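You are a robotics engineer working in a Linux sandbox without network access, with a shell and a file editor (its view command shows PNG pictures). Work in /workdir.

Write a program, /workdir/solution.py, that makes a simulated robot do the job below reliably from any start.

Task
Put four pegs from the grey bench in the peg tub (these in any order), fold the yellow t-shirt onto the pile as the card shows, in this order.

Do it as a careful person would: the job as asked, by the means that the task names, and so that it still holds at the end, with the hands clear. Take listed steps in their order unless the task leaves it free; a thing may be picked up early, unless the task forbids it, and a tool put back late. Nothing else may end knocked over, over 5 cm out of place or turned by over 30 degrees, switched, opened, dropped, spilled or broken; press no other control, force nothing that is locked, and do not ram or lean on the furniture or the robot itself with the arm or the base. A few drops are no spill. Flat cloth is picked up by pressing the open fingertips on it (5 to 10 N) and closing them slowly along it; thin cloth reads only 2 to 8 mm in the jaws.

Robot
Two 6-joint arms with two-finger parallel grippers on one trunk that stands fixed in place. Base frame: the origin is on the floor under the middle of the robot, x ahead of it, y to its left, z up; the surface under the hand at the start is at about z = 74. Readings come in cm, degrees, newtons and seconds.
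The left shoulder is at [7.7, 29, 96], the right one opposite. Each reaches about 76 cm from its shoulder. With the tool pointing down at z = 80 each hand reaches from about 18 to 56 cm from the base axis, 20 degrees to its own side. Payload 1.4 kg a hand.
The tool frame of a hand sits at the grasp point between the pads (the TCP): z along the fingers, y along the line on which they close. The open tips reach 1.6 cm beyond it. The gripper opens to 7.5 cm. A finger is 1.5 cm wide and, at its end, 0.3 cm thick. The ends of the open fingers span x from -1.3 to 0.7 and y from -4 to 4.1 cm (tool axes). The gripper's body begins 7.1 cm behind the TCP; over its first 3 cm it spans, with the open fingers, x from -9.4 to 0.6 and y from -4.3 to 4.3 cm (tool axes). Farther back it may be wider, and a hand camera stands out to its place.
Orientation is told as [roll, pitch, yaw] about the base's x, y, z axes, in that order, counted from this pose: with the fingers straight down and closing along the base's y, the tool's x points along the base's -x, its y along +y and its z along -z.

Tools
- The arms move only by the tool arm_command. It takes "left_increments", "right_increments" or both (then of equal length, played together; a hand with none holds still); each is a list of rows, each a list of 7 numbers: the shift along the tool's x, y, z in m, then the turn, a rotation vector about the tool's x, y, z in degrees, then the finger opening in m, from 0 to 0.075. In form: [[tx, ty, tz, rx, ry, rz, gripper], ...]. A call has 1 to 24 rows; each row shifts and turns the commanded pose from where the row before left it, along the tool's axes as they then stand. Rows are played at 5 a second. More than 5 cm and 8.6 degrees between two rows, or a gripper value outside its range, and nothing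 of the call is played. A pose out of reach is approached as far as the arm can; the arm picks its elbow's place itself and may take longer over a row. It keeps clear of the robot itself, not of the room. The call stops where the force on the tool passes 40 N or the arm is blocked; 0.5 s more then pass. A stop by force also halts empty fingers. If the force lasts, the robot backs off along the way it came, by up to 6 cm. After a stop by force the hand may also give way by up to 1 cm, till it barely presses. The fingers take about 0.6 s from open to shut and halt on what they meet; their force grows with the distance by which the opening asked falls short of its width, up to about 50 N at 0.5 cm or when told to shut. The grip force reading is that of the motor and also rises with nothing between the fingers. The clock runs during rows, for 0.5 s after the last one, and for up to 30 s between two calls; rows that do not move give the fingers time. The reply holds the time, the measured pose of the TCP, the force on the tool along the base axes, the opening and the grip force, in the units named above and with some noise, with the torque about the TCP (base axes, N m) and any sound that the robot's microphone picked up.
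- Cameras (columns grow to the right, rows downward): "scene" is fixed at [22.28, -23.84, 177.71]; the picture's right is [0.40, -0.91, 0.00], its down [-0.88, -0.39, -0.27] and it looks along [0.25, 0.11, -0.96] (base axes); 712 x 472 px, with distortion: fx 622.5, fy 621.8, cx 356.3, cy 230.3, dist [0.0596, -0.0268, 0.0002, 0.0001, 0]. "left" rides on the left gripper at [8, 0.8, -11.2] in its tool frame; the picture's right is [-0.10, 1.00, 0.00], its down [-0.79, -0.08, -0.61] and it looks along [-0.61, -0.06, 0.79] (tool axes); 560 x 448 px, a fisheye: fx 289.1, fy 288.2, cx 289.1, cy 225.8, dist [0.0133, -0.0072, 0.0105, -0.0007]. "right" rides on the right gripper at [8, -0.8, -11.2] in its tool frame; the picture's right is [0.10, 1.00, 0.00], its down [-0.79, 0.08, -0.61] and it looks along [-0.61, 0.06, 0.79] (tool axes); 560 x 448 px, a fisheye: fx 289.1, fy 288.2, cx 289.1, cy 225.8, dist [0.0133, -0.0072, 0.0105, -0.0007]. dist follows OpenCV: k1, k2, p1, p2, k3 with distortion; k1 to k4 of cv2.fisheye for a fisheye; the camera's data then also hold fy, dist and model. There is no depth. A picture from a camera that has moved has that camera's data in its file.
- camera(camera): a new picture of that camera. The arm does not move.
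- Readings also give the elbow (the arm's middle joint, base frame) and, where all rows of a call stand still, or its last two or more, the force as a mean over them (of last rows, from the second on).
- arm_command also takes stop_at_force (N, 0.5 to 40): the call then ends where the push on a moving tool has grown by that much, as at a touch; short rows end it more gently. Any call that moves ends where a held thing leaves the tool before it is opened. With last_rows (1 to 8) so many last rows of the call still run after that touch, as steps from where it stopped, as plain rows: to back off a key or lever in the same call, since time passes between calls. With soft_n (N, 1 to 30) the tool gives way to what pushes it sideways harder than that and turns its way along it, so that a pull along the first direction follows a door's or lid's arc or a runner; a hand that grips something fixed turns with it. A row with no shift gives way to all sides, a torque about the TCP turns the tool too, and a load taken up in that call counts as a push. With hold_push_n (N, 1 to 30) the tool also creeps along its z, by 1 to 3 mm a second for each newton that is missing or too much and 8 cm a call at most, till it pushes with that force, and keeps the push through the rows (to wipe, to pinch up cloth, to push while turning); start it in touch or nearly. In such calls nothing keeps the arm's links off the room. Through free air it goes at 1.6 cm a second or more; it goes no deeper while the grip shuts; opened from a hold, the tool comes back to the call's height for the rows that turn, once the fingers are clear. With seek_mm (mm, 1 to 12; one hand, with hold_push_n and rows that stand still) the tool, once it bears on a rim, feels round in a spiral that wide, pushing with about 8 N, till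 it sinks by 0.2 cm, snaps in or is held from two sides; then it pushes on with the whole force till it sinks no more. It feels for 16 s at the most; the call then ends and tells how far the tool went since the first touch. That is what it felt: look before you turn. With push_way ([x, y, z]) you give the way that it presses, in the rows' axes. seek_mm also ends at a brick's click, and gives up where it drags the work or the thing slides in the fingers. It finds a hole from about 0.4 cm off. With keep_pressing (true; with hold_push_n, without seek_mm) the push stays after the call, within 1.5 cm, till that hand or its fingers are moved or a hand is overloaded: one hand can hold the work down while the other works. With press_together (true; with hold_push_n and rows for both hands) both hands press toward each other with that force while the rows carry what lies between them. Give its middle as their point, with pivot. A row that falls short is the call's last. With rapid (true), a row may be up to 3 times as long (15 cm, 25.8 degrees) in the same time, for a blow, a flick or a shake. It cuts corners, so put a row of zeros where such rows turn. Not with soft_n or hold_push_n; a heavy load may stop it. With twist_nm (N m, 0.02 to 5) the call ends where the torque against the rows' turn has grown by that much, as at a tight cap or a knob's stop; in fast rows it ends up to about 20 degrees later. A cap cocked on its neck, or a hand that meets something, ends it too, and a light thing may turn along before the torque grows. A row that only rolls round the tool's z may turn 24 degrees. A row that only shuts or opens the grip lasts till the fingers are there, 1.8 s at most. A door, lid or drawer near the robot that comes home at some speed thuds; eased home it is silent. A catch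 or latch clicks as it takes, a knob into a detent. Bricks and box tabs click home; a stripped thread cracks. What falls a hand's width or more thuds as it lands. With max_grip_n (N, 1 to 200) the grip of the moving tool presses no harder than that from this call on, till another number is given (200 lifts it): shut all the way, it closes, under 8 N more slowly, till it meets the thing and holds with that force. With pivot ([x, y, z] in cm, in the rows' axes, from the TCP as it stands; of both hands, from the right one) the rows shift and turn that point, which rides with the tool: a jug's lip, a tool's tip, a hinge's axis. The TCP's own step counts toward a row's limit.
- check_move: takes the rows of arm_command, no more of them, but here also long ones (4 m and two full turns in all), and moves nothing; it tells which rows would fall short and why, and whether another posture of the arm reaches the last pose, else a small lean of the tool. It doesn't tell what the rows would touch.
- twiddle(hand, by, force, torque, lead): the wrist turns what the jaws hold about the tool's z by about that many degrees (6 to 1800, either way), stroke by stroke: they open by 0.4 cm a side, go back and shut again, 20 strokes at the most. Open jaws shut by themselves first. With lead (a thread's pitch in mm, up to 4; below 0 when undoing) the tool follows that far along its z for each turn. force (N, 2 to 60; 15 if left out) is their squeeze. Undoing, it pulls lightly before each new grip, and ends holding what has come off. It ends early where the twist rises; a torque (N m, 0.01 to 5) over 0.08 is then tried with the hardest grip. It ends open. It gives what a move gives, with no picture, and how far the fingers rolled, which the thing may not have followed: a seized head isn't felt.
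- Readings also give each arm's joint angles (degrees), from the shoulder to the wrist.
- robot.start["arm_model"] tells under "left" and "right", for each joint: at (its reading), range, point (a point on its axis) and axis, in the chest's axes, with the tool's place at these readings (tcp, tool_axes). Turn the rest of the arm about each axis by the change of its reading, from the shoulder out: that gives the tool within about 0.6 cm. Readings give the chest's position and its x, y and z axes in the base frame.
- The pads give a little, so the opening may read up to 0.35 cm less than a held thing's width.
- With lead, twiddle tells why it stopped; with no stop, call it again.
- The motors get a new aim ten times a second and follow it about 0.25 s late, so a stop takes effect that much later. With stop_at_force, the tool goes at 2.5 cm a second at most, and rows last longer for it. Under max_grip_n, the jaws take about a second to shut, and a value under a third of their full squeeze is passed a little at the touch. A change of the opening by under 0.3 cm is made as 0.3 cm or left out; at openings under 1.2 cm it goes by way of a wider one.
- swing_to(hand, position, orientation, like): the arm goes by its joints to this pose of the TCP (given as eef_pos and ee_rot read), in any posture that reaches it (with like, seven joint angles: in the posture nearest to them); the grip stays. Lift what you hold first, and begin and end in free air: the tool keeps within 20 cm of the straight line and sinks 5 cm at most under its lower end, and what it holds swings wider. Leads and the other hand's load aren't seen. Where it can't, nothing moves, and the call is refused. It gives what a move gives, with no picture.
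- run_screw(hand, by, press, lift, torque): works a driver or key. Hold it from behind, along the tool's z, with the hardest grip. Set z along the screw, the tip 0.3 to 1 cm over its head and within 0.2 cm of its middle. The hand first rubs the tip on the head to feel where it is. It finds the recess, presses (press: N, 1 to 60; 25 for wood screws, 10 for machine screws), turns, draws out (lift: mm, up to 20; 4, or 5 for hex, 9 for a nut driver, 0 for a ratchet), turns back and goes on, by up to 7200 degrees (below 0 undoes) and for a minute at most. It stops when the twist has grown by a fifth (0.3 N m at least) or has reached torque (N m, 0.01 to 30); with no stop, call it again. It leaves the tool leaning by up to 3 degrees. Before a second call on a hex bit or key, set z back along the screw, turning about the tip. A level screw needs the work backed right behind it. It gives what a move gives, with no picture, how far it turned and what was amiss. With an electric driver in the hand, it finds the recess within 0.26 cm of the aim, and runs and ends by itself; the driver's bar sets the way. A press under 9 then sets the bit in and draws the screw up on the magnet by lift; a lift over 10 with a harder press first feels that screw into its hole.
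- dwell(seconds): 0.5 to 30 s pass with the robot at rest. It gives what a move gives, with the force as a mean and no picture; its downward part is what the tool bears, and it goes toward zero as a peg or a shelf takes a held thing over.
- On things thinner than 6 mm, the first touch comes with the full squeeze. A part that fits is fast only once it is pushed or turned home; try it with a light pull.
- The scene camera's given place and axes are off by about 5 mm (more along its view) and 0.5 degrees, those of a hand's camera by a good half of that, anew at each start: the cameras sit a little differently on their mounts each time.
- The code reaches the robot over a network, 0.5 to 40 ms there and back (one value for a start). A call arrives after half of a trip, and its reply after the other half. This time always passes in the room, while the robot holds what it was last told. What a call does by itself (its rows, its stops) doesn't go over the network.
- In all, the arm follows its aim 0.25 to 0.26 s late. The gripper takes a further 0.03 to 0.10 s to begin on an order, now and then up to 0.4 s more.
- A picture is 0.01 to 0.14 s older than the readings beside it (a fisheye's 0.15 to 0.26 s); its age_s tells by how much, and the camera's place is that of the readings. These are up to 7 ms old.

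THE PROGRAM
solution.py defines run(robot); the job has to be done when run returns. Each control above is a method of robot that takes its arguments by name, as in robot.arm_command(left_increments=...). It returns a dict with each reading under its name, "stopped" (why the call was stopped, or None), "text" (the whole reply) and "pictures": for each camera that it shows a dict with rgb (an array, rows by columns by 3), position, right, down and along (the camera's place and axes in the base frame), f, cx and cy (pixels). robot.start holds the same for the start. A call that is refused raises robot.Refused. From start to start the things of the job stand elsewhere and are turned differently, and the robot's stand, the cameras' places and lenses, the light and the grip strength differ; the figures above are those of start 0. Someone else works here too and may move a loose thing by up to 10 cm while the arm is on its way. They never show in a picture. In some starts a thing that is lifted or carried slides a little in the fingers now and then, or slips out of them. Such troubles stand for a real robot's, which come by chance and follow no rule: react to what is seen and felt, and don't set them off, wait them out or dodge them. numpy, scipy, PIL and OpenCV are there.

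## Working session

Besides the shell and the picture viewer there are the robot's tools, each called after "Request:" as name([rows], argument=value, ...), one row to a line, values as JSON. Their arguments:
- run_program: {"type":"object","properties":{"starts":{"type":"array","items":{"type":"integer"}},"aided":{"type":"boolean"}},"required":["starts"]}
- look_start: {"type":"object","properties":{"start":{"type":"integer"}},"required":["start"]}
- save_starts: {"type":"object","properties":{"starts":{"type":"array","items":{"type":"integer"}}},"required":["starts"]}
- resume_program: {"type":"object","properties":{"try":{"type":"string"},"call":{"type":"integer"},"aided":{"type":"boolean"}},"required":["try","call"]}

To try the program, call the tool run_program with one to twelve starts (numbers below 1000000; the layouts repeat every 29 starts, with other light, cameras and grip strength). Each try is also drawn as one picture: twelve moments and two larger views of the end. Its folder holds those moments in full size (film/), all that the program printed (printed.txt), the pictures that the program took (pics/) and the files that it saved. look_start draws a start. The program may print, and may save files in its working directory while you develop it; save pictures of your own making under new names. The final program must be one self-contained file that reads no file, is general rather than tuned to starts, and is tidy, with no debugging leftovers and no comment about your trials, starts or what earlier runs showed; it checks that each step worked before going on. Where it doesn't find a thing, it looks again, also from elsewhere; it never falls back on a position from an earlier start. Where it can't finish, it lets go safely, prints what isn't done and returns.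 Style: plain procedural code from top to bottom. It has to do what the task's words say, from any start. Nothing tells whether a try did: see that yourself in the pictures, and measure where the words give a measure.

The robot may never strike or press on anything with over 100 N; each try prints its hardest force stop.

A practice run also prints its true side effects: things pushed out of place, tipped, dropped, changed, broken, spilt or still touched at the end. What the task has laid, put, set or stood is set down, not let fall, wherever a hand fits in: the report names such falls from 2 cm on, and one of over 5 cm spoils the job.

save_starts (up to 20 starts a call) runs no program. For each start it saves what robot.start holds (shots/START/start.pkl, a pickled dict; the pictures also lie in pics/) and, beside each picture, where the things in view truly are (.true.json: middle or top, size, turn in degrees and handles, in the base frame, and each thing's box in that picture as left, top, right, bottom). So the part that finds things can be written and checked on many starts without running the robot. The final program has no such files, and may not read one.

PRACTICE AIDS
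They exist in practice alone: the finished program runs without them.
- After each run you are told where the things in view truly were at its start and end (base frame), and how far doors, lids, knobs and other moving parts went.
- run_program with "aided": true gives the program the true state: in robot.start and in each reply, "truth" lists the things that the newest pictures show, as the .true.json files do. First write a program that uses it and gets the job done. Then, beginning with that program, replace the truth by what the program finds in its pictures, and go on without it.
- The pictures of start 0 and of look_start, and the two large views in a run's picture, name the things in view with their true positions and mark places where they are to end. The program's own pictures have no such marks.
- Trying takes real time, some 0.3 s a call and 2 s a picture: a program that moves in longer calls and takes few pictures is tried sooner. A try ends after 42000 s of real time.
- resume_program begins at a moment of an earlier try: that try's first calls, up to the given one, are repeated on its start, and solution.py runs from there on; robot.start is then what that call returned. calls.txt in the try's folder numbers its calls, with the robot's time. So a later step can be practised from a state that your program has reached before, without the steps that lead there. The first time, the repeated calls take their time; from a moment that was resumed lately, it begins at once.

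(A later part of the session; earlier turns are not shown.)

View /workdir/runs/003_start28/pics/000_scene.png

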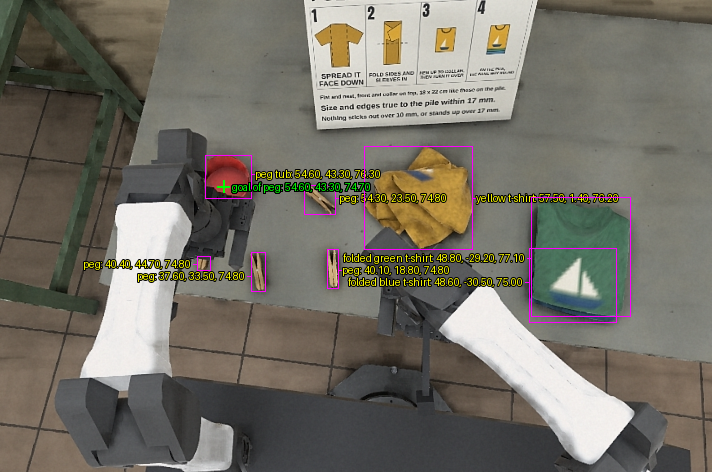

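```bash
cd /workdir; ls -R runs | head -30; cat shots/28/pics/000_scene.true.json
```

```text
runs:
003_start28

runs/003_start28:
pics

runs/003_start28/pics:
000_left.json
000_left.png
000_right.json
000_right.png
000_scene.json
000_scene.png
{"time_s": 0.0, "things": [{"name": "peg", "centre": [54.3, 23.5, 74.8], "size": [7.6, 1.6, 1.6], "yaw": -125.0, "tilt": 0, "foot_top_z": [74.0, 75.6], "box": [304, 185, 335, 214]}, {"name": "peg tub", "centre": [54.6, 43.3, 76.3], "size": [11.2, 10.9, 4.5], "yaw": -12.0, "tilt": 0, "foot_top_z": [74.0, 78.5], "box": [205, 155, 251, 198]}, {"name": "peg", "centre": [40.1, 18.8, 74.8], "size": [7.6, 1.6, 1.6], "yaw": 12.0, "tilt": 0, "foot_top_z": [74.0, 75.6], "box": [327, 249, 338, 288]}, {"name": "peg", "centre": [40.4, 44.7, 74.8], "size": [7.6, 1.6, 1.6], "yaw": -2.0, "tilt": 0, "foot_top_z": [74.0, 75.6], "box": [197, 256, 210, 270]}, {"name": "peg", "centre": [37.6, 33.5, 74.8], "size": [7.6, 1.6, 1.6], "yaw": 20.0, "tilt": 0, "foot_top_z": [74.0, 75.6], "box": [251, 252, 265, 291]}, {"name": "yellow t-shirt", "centre": [57.5, 1.4, 76.2], "corners": [[68.5, 2.7, 75.0], [54.0, 13.9, 74.5], [46.3, 1.6, 75.5], [56.2, -8.0, 75.6]], "top_z": 80.5, "own_corners": [[52.1, 0.0, 74.3], [58.0, 2.0, 74.2], [59.7, -5.2, 74.1], [55.1, 13.5, 74.1]], "lies_open": 0.22, "neck": [62.6, 4.1, 74.2], "box": [364, 146, 472, 249]}, {"name": "folded green t-shirt", "centre": [48.8, -29.2, 77.1], "size": [18.9, 22.9, 2.1], "yaw": -94.0, "tilt": 0, "foot_top_z": [76.1, 78.2], "box": [531, 197, 630, 316]}, {"name": "folded blue t-shirt", "centre": [48.6, -30.5, 75.0], "size": [18.9, 22.9, 2.1], "yaw": -97.0, "tilt": 0, "foot_top_z": [73.8, 76.2], "box": [529, 248, 616, 322]}]}
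```

```bash
cd /workdir; mkdir -p dev; cat > dev/util.py <<'EOF'
import cv2, numpy as np, pickle, json
def project(p, P):
    P=np.asarray(P,float); d=P-np.asarray(p['position'])
    x=d@np.asarray(p['right']); y=d@np.asarray(p['down']); z=d@np.asarray(p['along'])
    k=p['dist']
    if p['model']=='fisheye':
        r=np.hypot(x,y)+1e-9; t=np.arctan2(r,z); t2=t*t
        s=t*(1+t2*(k[0]+t2*(k[1]+t2*(k[2]+t2*k[3]))))/r
        u,v=x*s,y*s; ok=t<1.15
    else:
        ok=z>1; z=np.where(ok,z,1); a,b=x/z,y/z; r2=a*a+b*b; ok&=r2<1.2
        s=1+r2*(k[0]+r2*(k[1]+r2*k[4]))
        u=a*s+2*k[2]*a*b+k[3]*(r2+2*a*a); v=b*s+k[2]*(r2+2*b*b)+2*k[3]*a*b
    return np.stack([np.where(ok,p['cx']+p['f']*u,-1e4),np.where(ok,p['cy']+p['fy']*v,-1e4)],-1)
def ortho(p,x0=-20,x1=100,y0=-100,y1=70,res=0.25,z=74):
    xs=np.arange(x1,x0,-res); ys=np.arange(y1,y0,-res)
    X,Y=np.meshgrid(xs,ys,indexing='ij')
    uv=project(p,np.stack([X,Y,np.full_like(X,z)],-1)).astype(np.float32)
    return cv2.remap(p['rgb'],uv[...,0],uv[...,1],cv2.INTER_LINEAR)
def load(path):
    p=json.load(open(path[:-4]+'.json')); p['rgb']=cv2.imread(path)[...,::-1].copy(); return p
def truth(i):
    th={}
    for c in ['scene','left','right']:
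        for t in json.load(open(f'/workdir/shots/{i}/pics/000_{c}.true.json'))['things']:
            th[(t['name'],tuple(t['centre']))]=t
    return list(th.values())
def grid(ims,n):
    ims=list(ims)
    while len(ims)%n: ims.append(np.zeros_like(ims[0]))
    return np.vstack([np.hstack(ims[i:i+n]) for i in range(0,len(ims),n)])
EOF
cat > dev/lay.py <<'EOF'
import sys; sys.path.insert(0,'dev')
from util import *
out=[]
res=0.36
for i in range(29):
    s=pickle.load(open(f'shots/{i}/start.pkl','rb'))
    o=ortho(s['pictures']['scene'],res=res)
    o2=ortho(s['pictures']['right'],res=res)
    m=o.sum(2)==0; o[m]=o2[m]
    o=o[...,::-1].copy()
    px=lambda x,y:(int((70-y)/res),int((100-x)/res))
    for sy in (30,-30):
        cv2.circle(o,px(6,sy),int(52/res),(255,255,0),1); cv2.circle(o,px(6,sy),int(66/res),(255,0,255),1); cv2.circle(o,px(6,sy),3,(255,255,0),-1)
    cv2.putText(o,str(i),(5,25),0,1,(255,255,0),2)
    out.append(o)
cv2.imwrite('tmp/lay0.png',grid(out[:16],4)); cv2.imwrite('tmp/lay1.png',grid(out[16:],4))
EOF
python3 dev/lay.py
```

```text
(no output)
```

View /workdir/tmp/lay0.png

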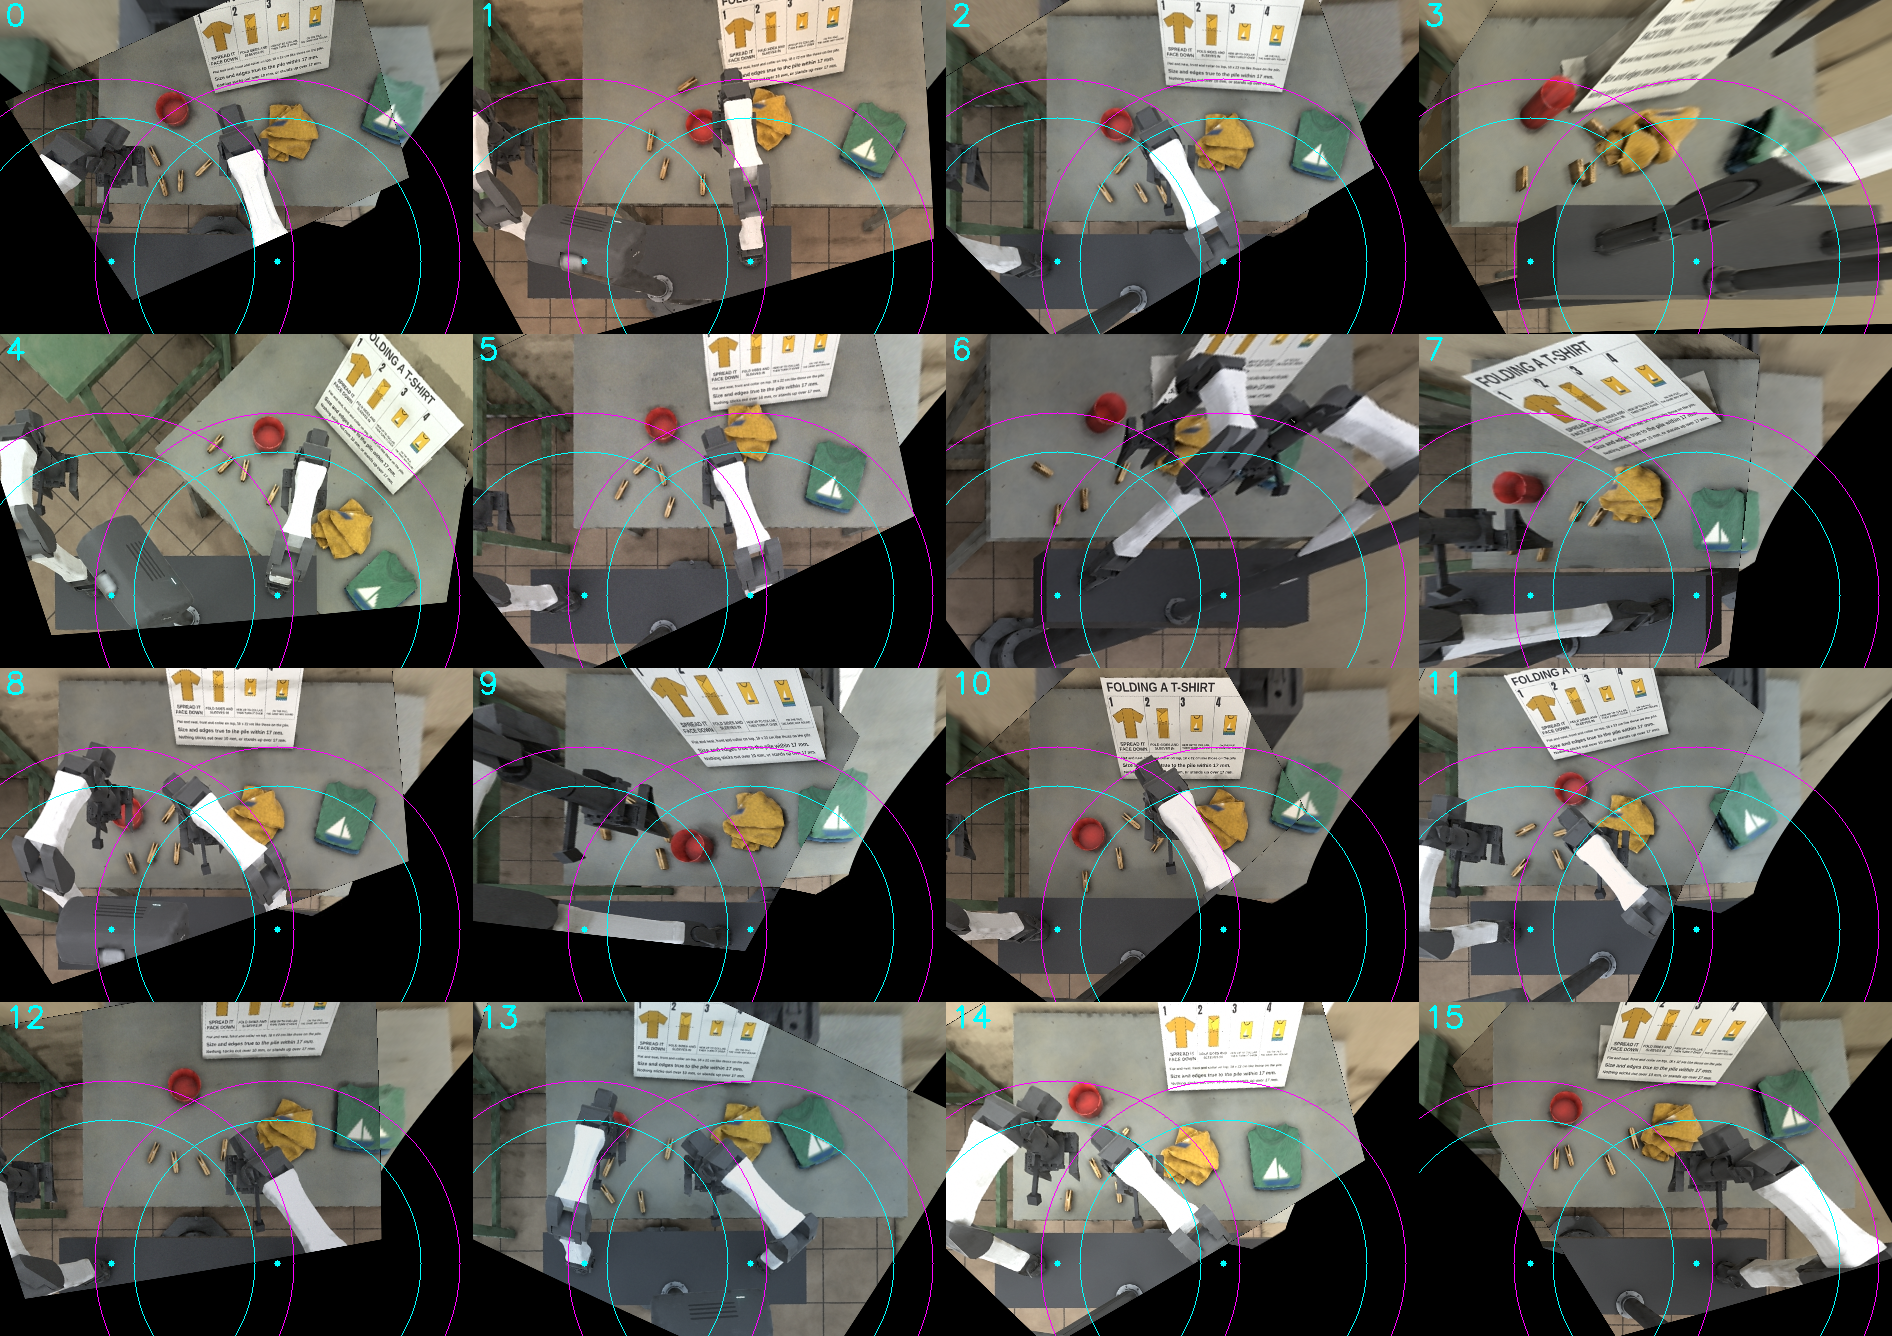

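View /workdir/tmp/lay1.png

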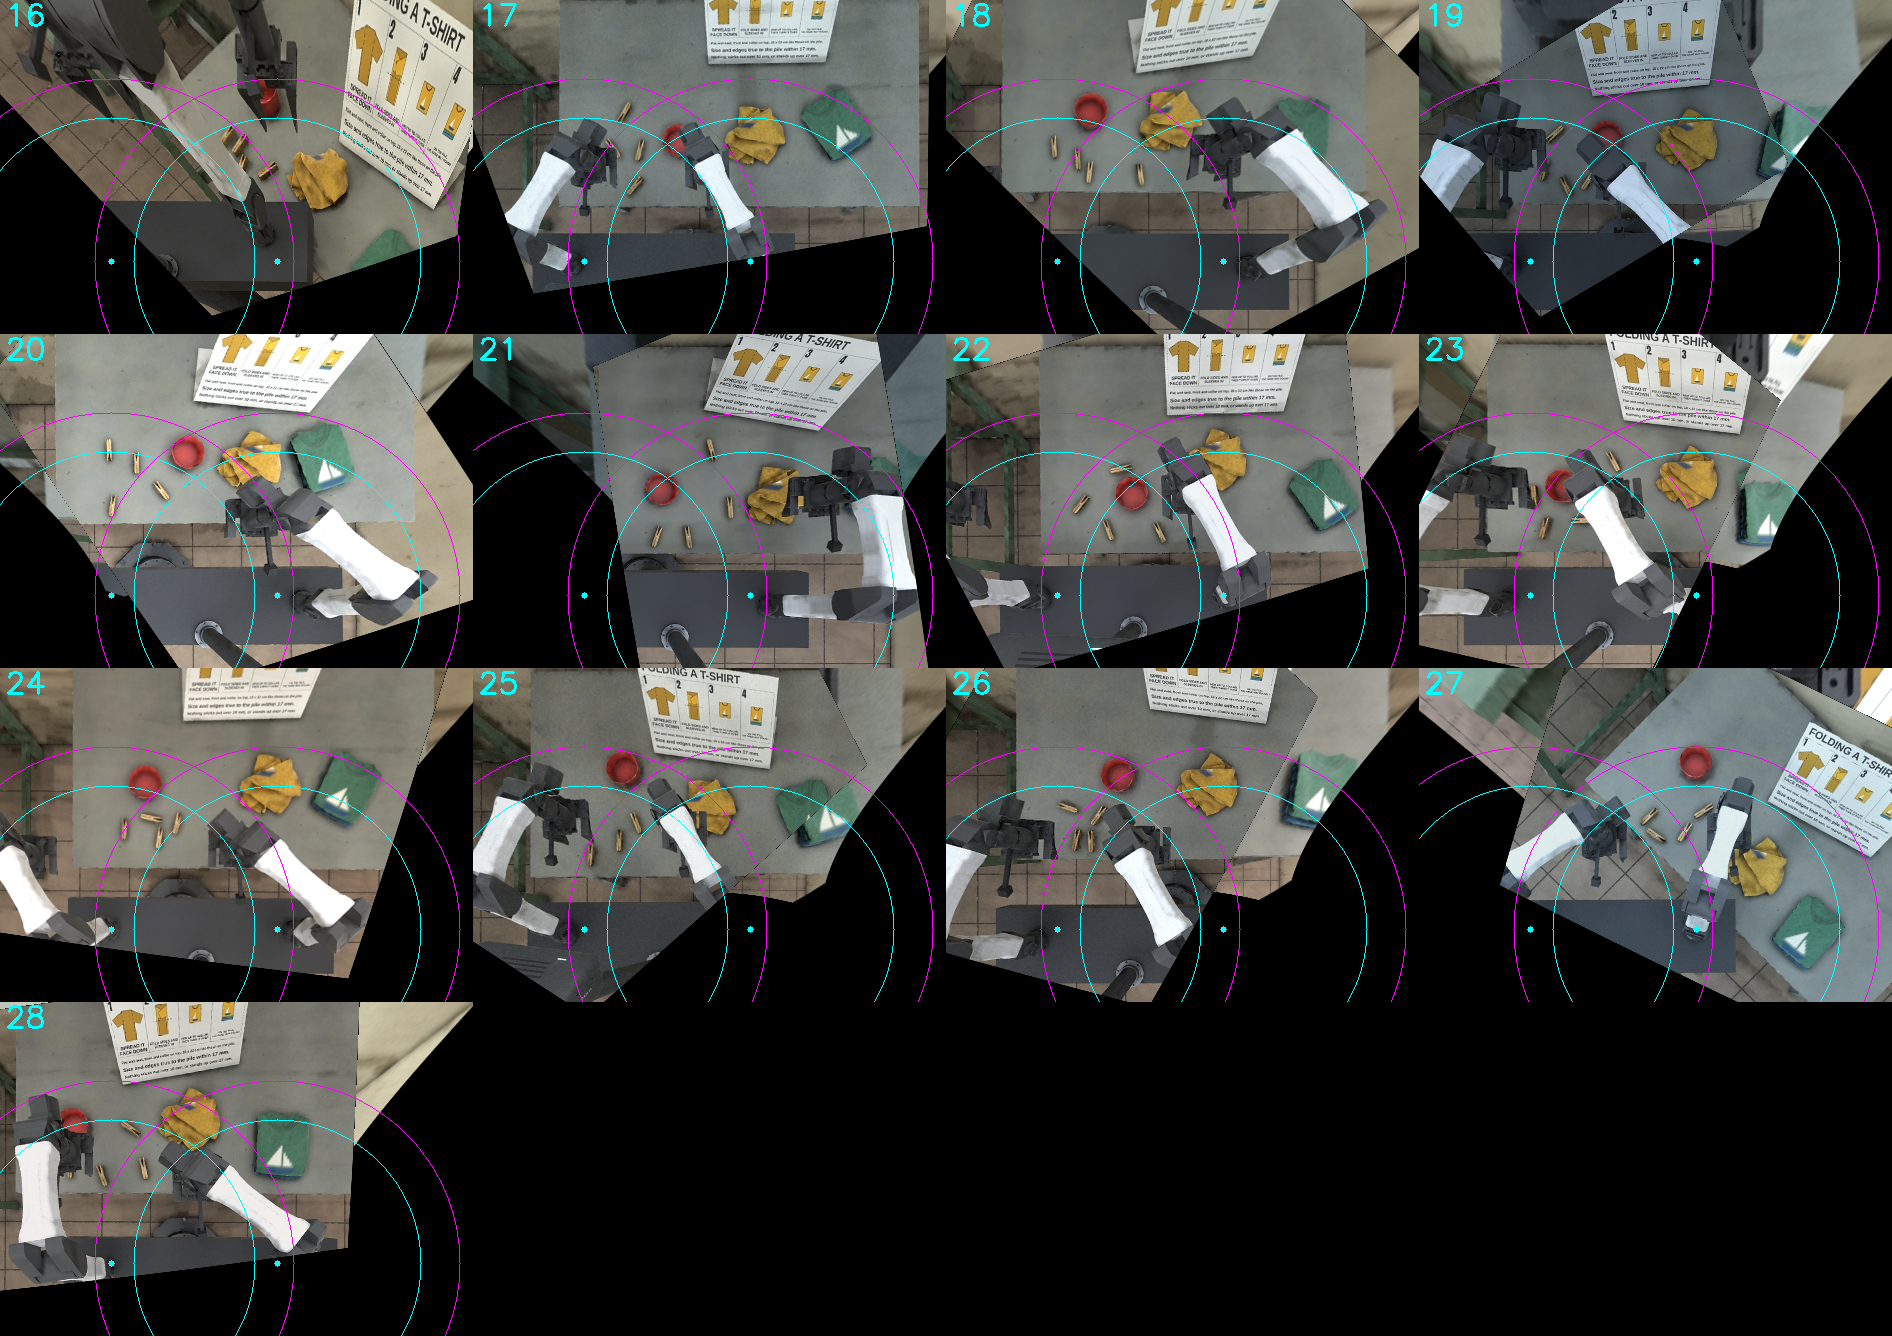

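```bash
cd /workdir; cat > solution.py <<'EOF'
import time, numpy as np
from scipy.spatial.transform import Rotation as Rot
R0=np.diag([-1.,1,-1])
def pose(r,h):
    return np.array(r[h+'_eef_pos']), Rot.from_euler('xyz',r[h+'_ee_rot'],degrees=True).as_matrix()@R0
def run(robot):
    t=time.time()
    r=robot.arm_command(right_increments=[[0,0,0,0,0,0,0.075]])
    print(time.time()-t, r['text'], list(r['pictures']), list(r.keys()))
    for k in range(4):
        t=time.time()
        r=robot.arm_command(right_increments=[[0,0,0,0,0,0,0.075]]*3)
        print(time.time()-t, r['time'], r['right_eef_pos'], r['right_ee_rot'])
    for rows in ([[0,-0.03,0,0,0,0,0.075]]*10,[[0,0,0,0,0,0,0.075]]*3,[[0,0,0,0,0,0,0.075]]*3,[[0,0.03,0,0,0,0,0.075]]*10,[[0,0,0,0,0,0,0.075]]*3,[[0,0,-0.002,0,0,0,0.075]],[[0,0,-0.002,0,0,0,0.075]],[[0,0,-0.002,0,0,0,0.075]],[[0,0,-0.002,0,0,0,0.075]],[[0,0,-0.002,0,0,0,0.075]],[[0,0,0,0,0,0,0.075]]*24):
        t=time.time()
        r=robot.arm_command(right_increments=rows)
        print(round(time.time()-t,2), r['time'], r['right_eef_pos'], r['right_ee_rot'], r['right_wrist_force'],r['right_joint angles'])
    for c in ('scene','right','left'):
        t=time.time()
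        r=robot.camera(camera=c)
        print(time.time()-t, r['text'], list(r['pictures']), list(r.keys()))
    print(r.get('truth'))
    r=robot.check_move(right_increments=[[-0.5,0,0.2,0,0,0,0.075]])
    print(r)
    print(robot.dwell(seconds=1))
EOF
```

```text
(no output)
```

Request:
run_program(starts=[14], aided=true)

```text
start 14: the program ran to its end; ended at 24 s after 21 calls; force stops 0; side effects: none; picture: runs/004_start14/film.png
truly, at the start (base frame, cm): peg middle [31.4, 6.5, 74.8], turned 8.0 degrees; peg tub middle [63.2, 17.6, 76.3], turned 102.0 degrees; peg middle [28.4, 24.5, 74.8], turned -6.0 degrees; peg middle [39.8, 14.8, 74.8], turned 27.0 degrees; peg middle [51.0, 5.5, 74.8], turned 142.0 degrees; yellow t-shirt middle [44.6, -19.5, 76.2], its own corners (two of the hem, then the upper outer ends) [[39.7, -22.2, 74.3], [44.9, -18.9, 74.2], [48.3, -25.4, 74.1], [39.3, -8.4, 74.2]], the middle of its top edge [48.9, -15.7, 74.2], 22% lying open
truly, at the end (base frame, cm): peg middle [31.4, 6.5, 74.8], turned 8.0 degrees; peg tub middle [63.2, 17.6, 76.3], turned 102.0 degrees; peg middle [28.4, 24.5, 74.8], turned -6.0 degrees; peg middle [39.8, 14.8, 74.8], turned 27.0 degrees; peg middle [51.0, 5.5, 74.8], turned 142.0 degrees; yellow t-shirt middle [44.6, -19.5, 76.2], its own corners (two of the hem, then the upper outer ends) [[39.7, -22.2, 74.3], [44.9, -18.9, 74.2], [48.3, -25.4, 74.1], [39.3, -8.4, 74.2]], the middle of its top edge [48.9, -15.7, 74.2], 22% lying open
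1.12]\nleft_ee_rot: [-0.7, -0.1, -0.4]\nleft_wrist_force: [-0.5, 0.1, -0.1]\nleft_mean force: [0.01, 0.02, -0.18]\nleft_ft_torque: [-0.01, 0.01, 0.0]\nleft_width: 7.5\nleft_gripper_force: 0.1\nleft_joint angles: [29.3, 13.1, 0.0, 82.8, 83.7, 89.5, 28.9]\nleft_elbow: [13.0, 26.11, 121.69]\nright_eef_pos: [26.57, -6.58, 98.25]\nright_ee_rot: [0.4, -0.2, 0.5]\nright_wrist_force: [-1.4, -1.5, -1.1]\nright_mean force: [-1.61, -1.68, -1.25]\nright_ft_torque: [0.06, -0.01, 0.03]\nright_width: 7.5\nright_gripper_force: 0.1\nright_joint angles: [43.1, 15.1, 0.0, 86.9, 77.6, 89.8, 42.6]\nright_elbow: [12.51, -23.91, 121.5]\nchest position: [0.01, 0.0, 96.0]\nchest axes: [[1.0, 0.0, 0.0], [0.0, 1.0, 0.0], [0.0, 0.0, 1.0]]', 'time': 24.0, 'left_eef_pos': [30.41, 13.67, 101.12], 'left_ee_rot': [-0.7, -0.1, -0.4], 'left_wrist_force': [-0.5, 0.1, -0.1], 'left_mean force': [0.01, 0.02, -0.18], 'left_ft_torque': [-0.01, 0.01, 0.0], 'left_width': 7.5, 'left_gripper_force': 0.1, 'left_joint angles': [29.3, 13.1, 0.0, 82.8, 83.7, 89.5, 28.9], 'left_elbow': [13.0, 26.11, 121.69], 'right_eef_pos': [26.57, -6.58, 98.25], 'right_ee_rot': [0.4, -0.2, 0.5], 'right_wrist_force': [-1.4, -1.5, -1.1], 'right_mean force': [-1.61, -1.68, -1.25], 'right_ft_torque': [0.06, -0.01, 0.03], 'right_width': 7.5, 'right_gripper_force': 0.1, 'right_joint angles': [43.1, 15.1, 0.0, 86.9, 77.6, 89.8, 42.6], 'right_elbow': [12.51, -23.91, 121.5], 'chest position': [0.01, 0.0, 96.0], 'chest axes': [[1.0, 0.0, 0.0], [0.0, 1.0, 0.0], [0.0, 0.0, 1.0]], 'truth': [{'name': 'peg', 'centre': [31.4, 6.5, 74.8], 'size': [7.6, 1.6, 1.6], 'yaw': 8.0, 'tilt': 0, 'foot_top_z': [74.0, 75.6]}, {'name': 'peg tub', 'centre': [63.2, 17.6, 76.3], 'size': [11.2, 10.9, 4.5], 'yaw': 102.0, 'tilt': 0, 'foot_top_z': [74.0, 78.5]}, {'name':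 'peg', 'centre': [28.4, 24.5, 74.8], 'size': [7.6, 1.6, 1.6], 'yaw': -6.0, 'tilt': 0, 'foot_top_z': [74.0, 75.6]}, {'name': 'peg', 'centre': [39.8, 14.8, 74.8], 'size': [7.6, 1.6, 1.6], 'yaw': 27.0, 'tilt': 0, 'foot_top_z': [74.0, 75.6]}, {'name': 'peg', 'centre': [51.0, 5.5, 74.8], 'size': [7.6, 1.6, 1.6], 'yaw': 142.0, 'tilt': 0, 'foot_top_z': [74.0, 75.6]}, {'name': 'yellow t-shirt', 'centre': [44.6, -19.5, 76.2], 'corners': [[54.9, -15.6, 75.0], [38.2, -8.3, 74.5], [33.6, -22.0, 75.5], [45.6, -29.0, 75.6]], 'top_z': 80.5, 'own_corners': [[39.7, -22.2, 74.3], [44.9, -18.9, 74.2], [48.3, -25.4, 74.1], [39.3, -8.4, 74.2]], 'lies_open': 0.22, 'neck': [48.9, -15.7, 74.2]}], 'pictures': {}}
```

```bash
cd /workdir; ls -R runs/004_start14 | head -40; cut -c1-400 runs/004_start14/printed.txt | grep -v '^left_\|^chest\|^right_' | head -60; cat runs/004_start14/calls.txt | cut -c1-200
```

```text
runs/004_start14:
calls.txt
film
film.png
pics
printed.txt
solution.py

runs/004_start14/film:
00_0s.png
01_0s.png
02_5s.png
03_5s.png
04_12s.png
05_12s.png
06_22s.png
07_22s.png
08_22s.png
09_22s.png
10_24s.png
11_24s.png

runs/004_start14/pics:
000_left.json
000_left.png
000_right.json
000_right.png
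000_scene.json
000_scene.png
020_scene.json
020_scene.png
021_right.json
021_right.png
022_left.json
022_left.png
0.5649235248565674 time: 0.7
right joints allow a turn about the tool's z of: [70.0, -170.0]
0.8505656719207764 1.9 [26.58, -6.7, 97.29] [0.1, -0.3, 0.2]
0.8174493312835693 3.0 [26.58, -6.7, 97.29] [0.1, -0.3, 0.2]
0.8279051780700684 4.1 [26.58, -6.7, 97.29] [0.1, -0.3, 0.2]
0.8143575191497803 5.2 [26.58, -6.7, 97.29] [0.1, -0.3, 0.2]
2.3 7.7 [26.62, -36.79, 97.25] [-0.3, -0.1, 0.0] [-4.8, 2.2, -3.3] [-15.0, -3.0, 0.0, 109.2, 73.6, 90.3, -15.0]
0.88 8.8 [26.63, -36.8, 97.25] [-0.4, -0.2, 0.0] [-2.3, 0.5, -0.8] [-15.0, -3.0, 0.0, 109.2, 73.6, 90.3, -14.9]
0.87 9.9 [26.64, -36.8, 97.25] [-0.4, -0.2, 0.0] [-3.3, 0.1, -1.6] [-15.0, -3.0, 0.0, 109.2, 73.6, 90.3, -14.9]
2.06 12.4 [26.63, -6.63, 97.33] [0.5, -0.2, 0.5] [-5.5, -3.8, -2.2] [43.0, 15.0, 0.0, 89.1, 75.5, 89.8, 42.5]
1.2 13.6 [26.59, -6.58, 97.37] [0.5, -0.2, 0.5] [-3.6, -4.0, -0.7] [43.1, 15.0, 0.0, 88.9, 75.6, 89.8, 42.6]
0.59 14.3 [26.58, -6.59, 97.52] [0.4, -0.2, 0.5] [-3.3, -2.8, -2.3] [43.1, 15.1, 0.0, 88.5, 76.0, 89.8, 42.6]
0.55 15.0 [26.56, -6.59, 97.71] [0.4, -0.1, 0.5] [-4.3, -3.8, -2.5] [43.1, 15.1, 0.0, 88.1, 76.5, 89.8, 42.6]
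0.57 15.7 [26.57, -6.61, 97.81] [0.4, -0.1, 0.5] [-3.1, -3.2, -1.7] [43.1, 15.1, 0.0, 87.9, 76.7, 89.8, 42.6]
0.61 16.4 [26.52, -6.62, 98.03] [0.4, -0.1, 0.5] [-2.5, -3.2, -2.7] [43.1, 15.0, 0.0, 87.4, 77.2, 89.8, 42.6]
0.54 17.1 [26.55, -6.59, 98.23] [0.4, -0.1, 0.5] [-3.0, -1.9, -2.8] [43.1, 15.0, 0.0, 87.0, 77.6, 89.8, 42.6]
3.46 22.4 [26.56, -6.58, 98.25] [0.4, -0.2, 0.5] [-2.0, -2.2, -0.9] [43.1, 15.1, 0.0, 86.9, 77.6, 89.8, 42.6]
1.126603603363037 taken ['scene'] ['stopped', 'text', 'taken', 'truth', 'pictures']
0.8243181705474854 taken ['right'] ['stopped', 'text', 'taken', 'truth', 'pictures']
0.701122522354126 taken ['left'] ['stopped', 'text', 'taken', 'truth', 'pictures']
[{'name': 'peg', 'centre': [31.4, 6.5, 74.8], 'size': [7.6, 1.6, 1.6], 'yaw': 8.0, 'tilt': 0, 'foot_top_z': [74.0, 75.6]}, {'name': 'peg tub', 'centre': [63.2, 17.6, 76.3], 'size': [11.2, 10.9, 4.5], 'yaw': 102.0, 'tilt': 0, 'foot_top_z': [74.0, 78.5]}, {'name': 'peg', 'centre': [28.4, 24.5, 74.8], 'size': [7.6, 1.6, 1.6], 'yaw': -6.0, 'tilt': 0, 'foot_top_z': [74.0, 75.6]}, {'name': 'peg', 'centr
{'stopped': None, 'text': 'right hand would fall short: row 1 (row 1: joint 4 at its end (1 is at the shoulder); short by 33.7 cm and 0.0 degrees; no clear posture reaches the last pose from here)', 'right hand would fall short': 'row 1 (row 1: joint 4 at its end (1 is at the shoulder); short by 33.7 cm and 0.0 degrees; no clear posture reaches the last pose from here)', 'truth': [{'name': 'peg', 
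{'stopped': None, 'text': 'time: 24.0\nleft_eef_pos: [30.41, 13.67, 101.12]\nleft_ee_rot: [-0.7, -0.1, -0.4]\nleft_wrist_force: [-0.5, 0.1, -0.1]\nleft_mean force: [0.01, 0.02, -0.18]\nleft_ft_torque: [-0.01, 0.01, 0.0]\nleft_width: 7.5\nleft_gripper_force: 0.1\nleft_joint angles: [29.3, 13.1, 0.0, 82.8, 83.7, 89.5, 28.9]\nleft_elbow: [13.0, 26.11, 121.69]\nright_eef_pos: [26.57, -6.58, 98.25]\nri
1 0.7 s arm_command
2 1.9 s arm_command
3 3.0 s arm_command
4 4.1 s arm_command
5 5.2 s arm_command
6 7.7 s arm_command
7 8.8 s arm_command
8 9.9 s arm_command
9 12.4 s arm_command
10 13.6 s arm_command
11 14.3 s arm_command
12 15.0 s arm_command
13 15.7 s arm_command
14 16.4 s arm_command
15 17.1 s arm_command
16 22.4 s arm_command
17 22.4 s camera
18 22.5 s camera
19 22.5 s camera
20 22.5 s check_move
21 24.0 s dwell
```

```bash
cd /workdir; cat > dev/lib.py <<'EOF'
import time, json, numpy as np, cv2
from scipy.spatial.transform import Rotation as Rot
DOWN=np.diag([-1.,1,-1])
S={}
def A(*a): return np.array(a,float)
def rv(v): return Rot.from_rotvec(v,degrees=True).as_matrix()
def tool(yaw=0,tilt=0,toward=None):
    """fingers down, turned by yaw, leaning by tilt so that they point to the bearing toward"""
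    t=np.radians(yaw if toward is None else toward)
    return rv(A(np.sin(t),-np.cos(t),0)*tilt)@rv([0,0,yaw])@DOWN
def begin(robot):
    S['robot']=robot; S['r']=robot.start; S['t0']=time.time()
    if 'left_eef_pos' not in robot.start: S['r']=robot.dwell(seconds=0.5)
    S['grip']={h:(7.5 if S['r'][h+'_width']>7 else 0 if S['r'][h+'_width']<1.5 else S['r'][h+'_width']) for h in('left','right')}
def pose(h):
    r=S['r']
    return np.array(r[h+'_eef_pos']), Rot.from_euler('xyz',r[h+'_ee_rot'],degrees=True).as_matrix()@DOWN
def line(a,b,n):
    d=Rot.from_matrix(a[1].T@b[1]).as_rotvec(degrees=True)
    return [(a[0]+(b[0]-a[0])*k/n, a[1]@rv(d*k/n)) for k in range(1,n+1)]
def steps(a,b,v,w=8):
    return int(max(1,np.ceil(np.linalg.norm(b[0]-a[0])/v),np.ceil(np.degrees(Rot.from_matrix(a[1].T@b[1]).magnitude())/w)))
def play(paths,grips=None,**kw):
    rows={}
    n=max(len(p) for p in paths.values())
    for h,path in paths.items():
        p,R=pose(h); rows[h]=[]
        path=path+[path[-1]]*(n-len(path))
        for k,(q,Q) in enumerate(path):
            g=grips[h][min(k,len(grips[h])-1)] if grips and h in grips else S['grip'][h]
            rows[h].append([*map(float,R.T@(q-p)/100),*map(float,Rot.from_matrix(R.T@Q).as_rotvec(degrees=True)),float(g)/100])
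            p,R=q,Q
        S['grip'][h]=g
    for i in range(0,n,24):
        S['r']=S['robot'].arm_command(**{h+'_increments':rows[h][i:i+24] for h in rows},**kw)
        if S['r']['stopped']:
            print('   STOP',S['r']['stopped']); break
    return S['r']
def go(h,p,R=None,v=4,**kw):
    a=pose(h); b=(np.array(p,float),a[1] if R is None else R)
    return play({h:line(a,b,steps(a,b,v))},**kw)
def go2(pl,Rl,pr,Rr,v=4,**kw):
    a={h:pose(h) for h in('left','right')}
    b={'left':(np.array(pl,float),a['left'][1] if Rl is None else Rl),'right':(np.array(pr,float),a['right'][1] if Rr is None else Rr)}
    n=max(steps(a[h],b[h],v) for h in a)
    return play({h:line(a[h],b[h],n) for h in a},**kw)
def grip(h,g,n=1,**kw):
    hs=[h] if isinstance(h,str) else h
    return play({h:[pose(h)]*(n+2) for h in hs},{h:list(np.linspace(S['grip'][h],g,n+1)[1:]) for h in hs},**kw)
def pic(c):
    r=S['robot'].camera(camera=c); S['truth']=r.get('truth'); return r['pictures'][c]
def shirt():
    for t in S['r'].get('truth') or []:
        if t['name']=='yellow t-shirt': return t
def show(tag,h):
    r=S['r']; t=shirt() or {}
    print(f"{tag:12s} t={r['time']} real={time.time()-S['t0']:.0f}",h[0],r[h+'_eef_pos'],r[h+'_ee_rot'],'F',r[h+'_wrist_force'],'w',r[h+'_width'],r[h+'_gripper_force'],'|',t.get('own_corners'),t.get('neck'),t.get('top_z'),t.get('lies_open'))
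EOF
cat > dev/e1.py <<'EOF'
def run(robot):
    begin(robot)
    go2([30,35,100],tool(0,10),[44.6,-19.5,92],tool(0))
    pic('scene'); pic('right')
    go('right',[44.6,-19.5,78]); show('down','right')
    grip('right',0,4); show('shut','right'); pic('right')
    go('right',[44.6,-19.5,95]); show('up','right'); pic('scene'); pic('right')
    go('right',[46,-10,135],tool(25,85)); show('high','right'); pic('scene'); pic('right')
    go('left',[25,22,105],tool(-50,55)); show('look','left'); pic('left')
    go('left',[30,15,95],tool(-50,40)); show('look','left'); pic('left')
    S['r']=robot.dwell(seconds=2); show('wait','right')
EOF
cat > dev/mk.sh <<'EOF'
#!/bin/bash
cd /workdir; cat dev/lib.py dev/$1.py > solution.py; python3 -c "import ast;ast.parse(open('solution.py').read())"; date
EOF
chmod +x dev/mk.sh; dev/mk.sh e1
```

```text
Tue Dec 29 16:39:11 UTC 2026
```

Request:
run_program(starts=[14], aided=true)

```text
start 14: the program ran to its end; ended at 17 s after 17 calls; force stops 0; side effects: wash tee is still touched; picture: runs/005_start14/film.png
truly, at the start (base frame, cm): peg middle [31.4, 6.5, 74.8], turned 8.0 degrees; peg tub middle [63.2, 17.6, 76.3], turned 102.0 degrees; peg middle [28.4, 24.5, 74.8], turned -6.0 degrees; peg middle [39.8, 14.8, 74.8], turned 27.0 degrees; peg middle [51.0, 5.5, 74.8], turned 142.0 degrees; yellow t-shirt middle [44.6, -19.5, 76.2], its own corners (two of the hem, then the upper outer ends) [[39.7, -22.2, 74.3], [44.9, -18.9, 74.2], [48.3, -25.4, 74.1], [39.3, -8.4, 74.2]], the middle of its top edge [48.9, -15.7, 74.2], 22% lying open
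truly, at the end (base frame, cm): peg middle [31.4, 6.5, 74.8], turned 8.0 degrees; peg tub middle [63.2, 17.6, 76.3], turned 102.0 degrees; peg middle [28.4, 24.5, 74.8], turned -6.0 degrees; peg middle [39.8, 14.8, 74.8], turned 27.0 degrees; peg middle [51.0, 5.5, 74.8], turned 142.0 degrees; yellow t-shirt middle [50.3, -8.5, 128.6], its own corners (two of the hem, then the upper outer ends) [[46.2, -10.2, 113.2], [54.7, -12.0, 127.1], [57.1, -10.9, 125.9], [52.0, -7.5, 112.8]], the middle of its top edge [53.4, -8.6, 125.7], 11% lying open
down         t=3.1 real=21 r [44.56, -19.39, 78.19] [-0.3, 0.2, 0.0] F [-3.9, -1.1, 2.9] w 7.5 0.1 | [[39.5, -22.2, 74.3], [44.9, -18.9, 74.1], [48.3, -25.4, 74.1], [39.3, -8.4, 74.1]] [48.9, -15.6, 74.2] 79.7 0.22
shut         t=6.4 real=151 r [44.32, -19.37, 77.88] [-0.1, 0.2, 0.0] F [0.9, 0.0, 0.1] w 0.75 51.6 | [[39.5, -22.0, 74.2], [45.0, -18.8, 74.1], [48.3, -25.4, 74.1], [39.4, -8.3, 74.1]] [49.0, -15.5, 74.2] 80.2 0.2
up           t=8.0 real=201 r [44.68, -19.44, 94.81] [0.0, -0.1, -0.1] F [-1.8, -0.9, -3.3] w 0.75 51.7 | [[36.3, -23.5, 76.2], [46.4, -22.1, 81.4], [50.3, -25.4, 79.2], [42.6, -10.3, 74.1]] [48.4, -19.3, 80.6] 96.9 0.16
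high         t=10.8 real=279 r [46.04, -10.28, 134.81] [3.8, -83.9, 20.6] F [2.1, 2.2, 2.8] w 0.73 50.4 | [[46.2, -10.6, 113.2], [54.9, -11.9, 127.2], [56.9, -10.8, 125.9], [51.7, -7.6, 112.8]] [53.4, -8.6, 125.7] 139.2 0.11
look         t=13.3 real=351 l [25.02, 22.1, 105.06] [-0.2, -55.0, -49.5] F [-1.6, -1.1, 0.1] w 7.5 0.1 | [[46.2, -10.1, 113.2], [54.7, -12.0, 127.1], [57.1, -10.9, 125.9], [52.0, -7.5, 112.7]] [53.4, -8.6, 125.7] 139.2 0.11
look         t=14.6 real=381 l [29.95, 14.85, 95.03] [0.2, -40.2, -51.0] F [-3.4, 2.9, -3.4] w 7.5 0.0 | [[46.2, -10.1, 113.2], [54.6, -12.0, 127.1], [57.1, -10.9, 125.9], [52.0, -7.5, 112.7]] [53.4, -8.6, 125.7] 139.2 0.11
wait         t=17.1 real=448 r [46.07, -10.3, 134.8] [3.9, -83.9, 20.5] F [0.0, 0.3, -2.2] w 0.73 51.2 | [[46.2, -10.2, 113.2], [54.7, -12.0, 127.1], [57.1, -10.9, 125.9], [52.0, -7.5, 112.8]] [53.4, -8.6, 125.7] 139.2 0.11
```

```bash
cd /workdir; ls runs/005_start14/pics; cat > dev/sheet.py <<'EOF'
import sys,glob,cv2,numpy as np
sys.path.insert(0,'/workdir/dev')
from util import grid
def sheet(files,out,n=4,w=480,h=340):
    ims=[]
    for f in files:
        im=cv2.imread(f); s=min(w/im.shape[1],h/im.shape[0]); im=cv2.resize(im,None,fx=s,fy=s,interpolation=cv2.INTER_AREA if s<1 else cv2.INTER_CUBIC)
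        c=np.zeros((h,w,3),np.uint8); c[:im.shape[0],:im.shape[1]]=im[:h,:w]
        cv2.putText(c,f.split('/')[-1][:-4],(3,14),0,0.5,(255,255,0),1); ims.append(c)
    cv2.imwrite(out,grid(ims,n))
if __name__=='__main__':
    d=sys.argv[1]; lo=int(sys.argv[2]) if len(sys.argv)>2 else 1; hi=int(sys.argv[3]) if len(sys.argv)>3 else 9999
    n=int(sys.argv[4]) if len(sys.argv)>4 else 4
    fs=[f for f in sorted(glob.glob(d+'/pics/*.png')) if lo<=int(f.split('/')[-1].split('_')[0])<=hi]
    w=min(560,1800//n)
    sheet(fs,'/workdir/tmp/s.png',n,w,int(w*0.78)); print(len(fs))
EOF
python3 dev/sheet.py runs/005_start14 1 999 3
```

```text
000_left.json
000_left.png
000_right.json
000_right.png
000_scene.json
000_scene.png
002_scene.json
002_scene.png
003_right.json
003_right.png
006_right.json
006_right.png
009_scene.json
009_scene.png
010_right.json
010_right.png
012_scene.json
012_scene.png
013_right.json
013_right.png
015_left.json
015_left.png
017_left.json
017_left.png
9
```

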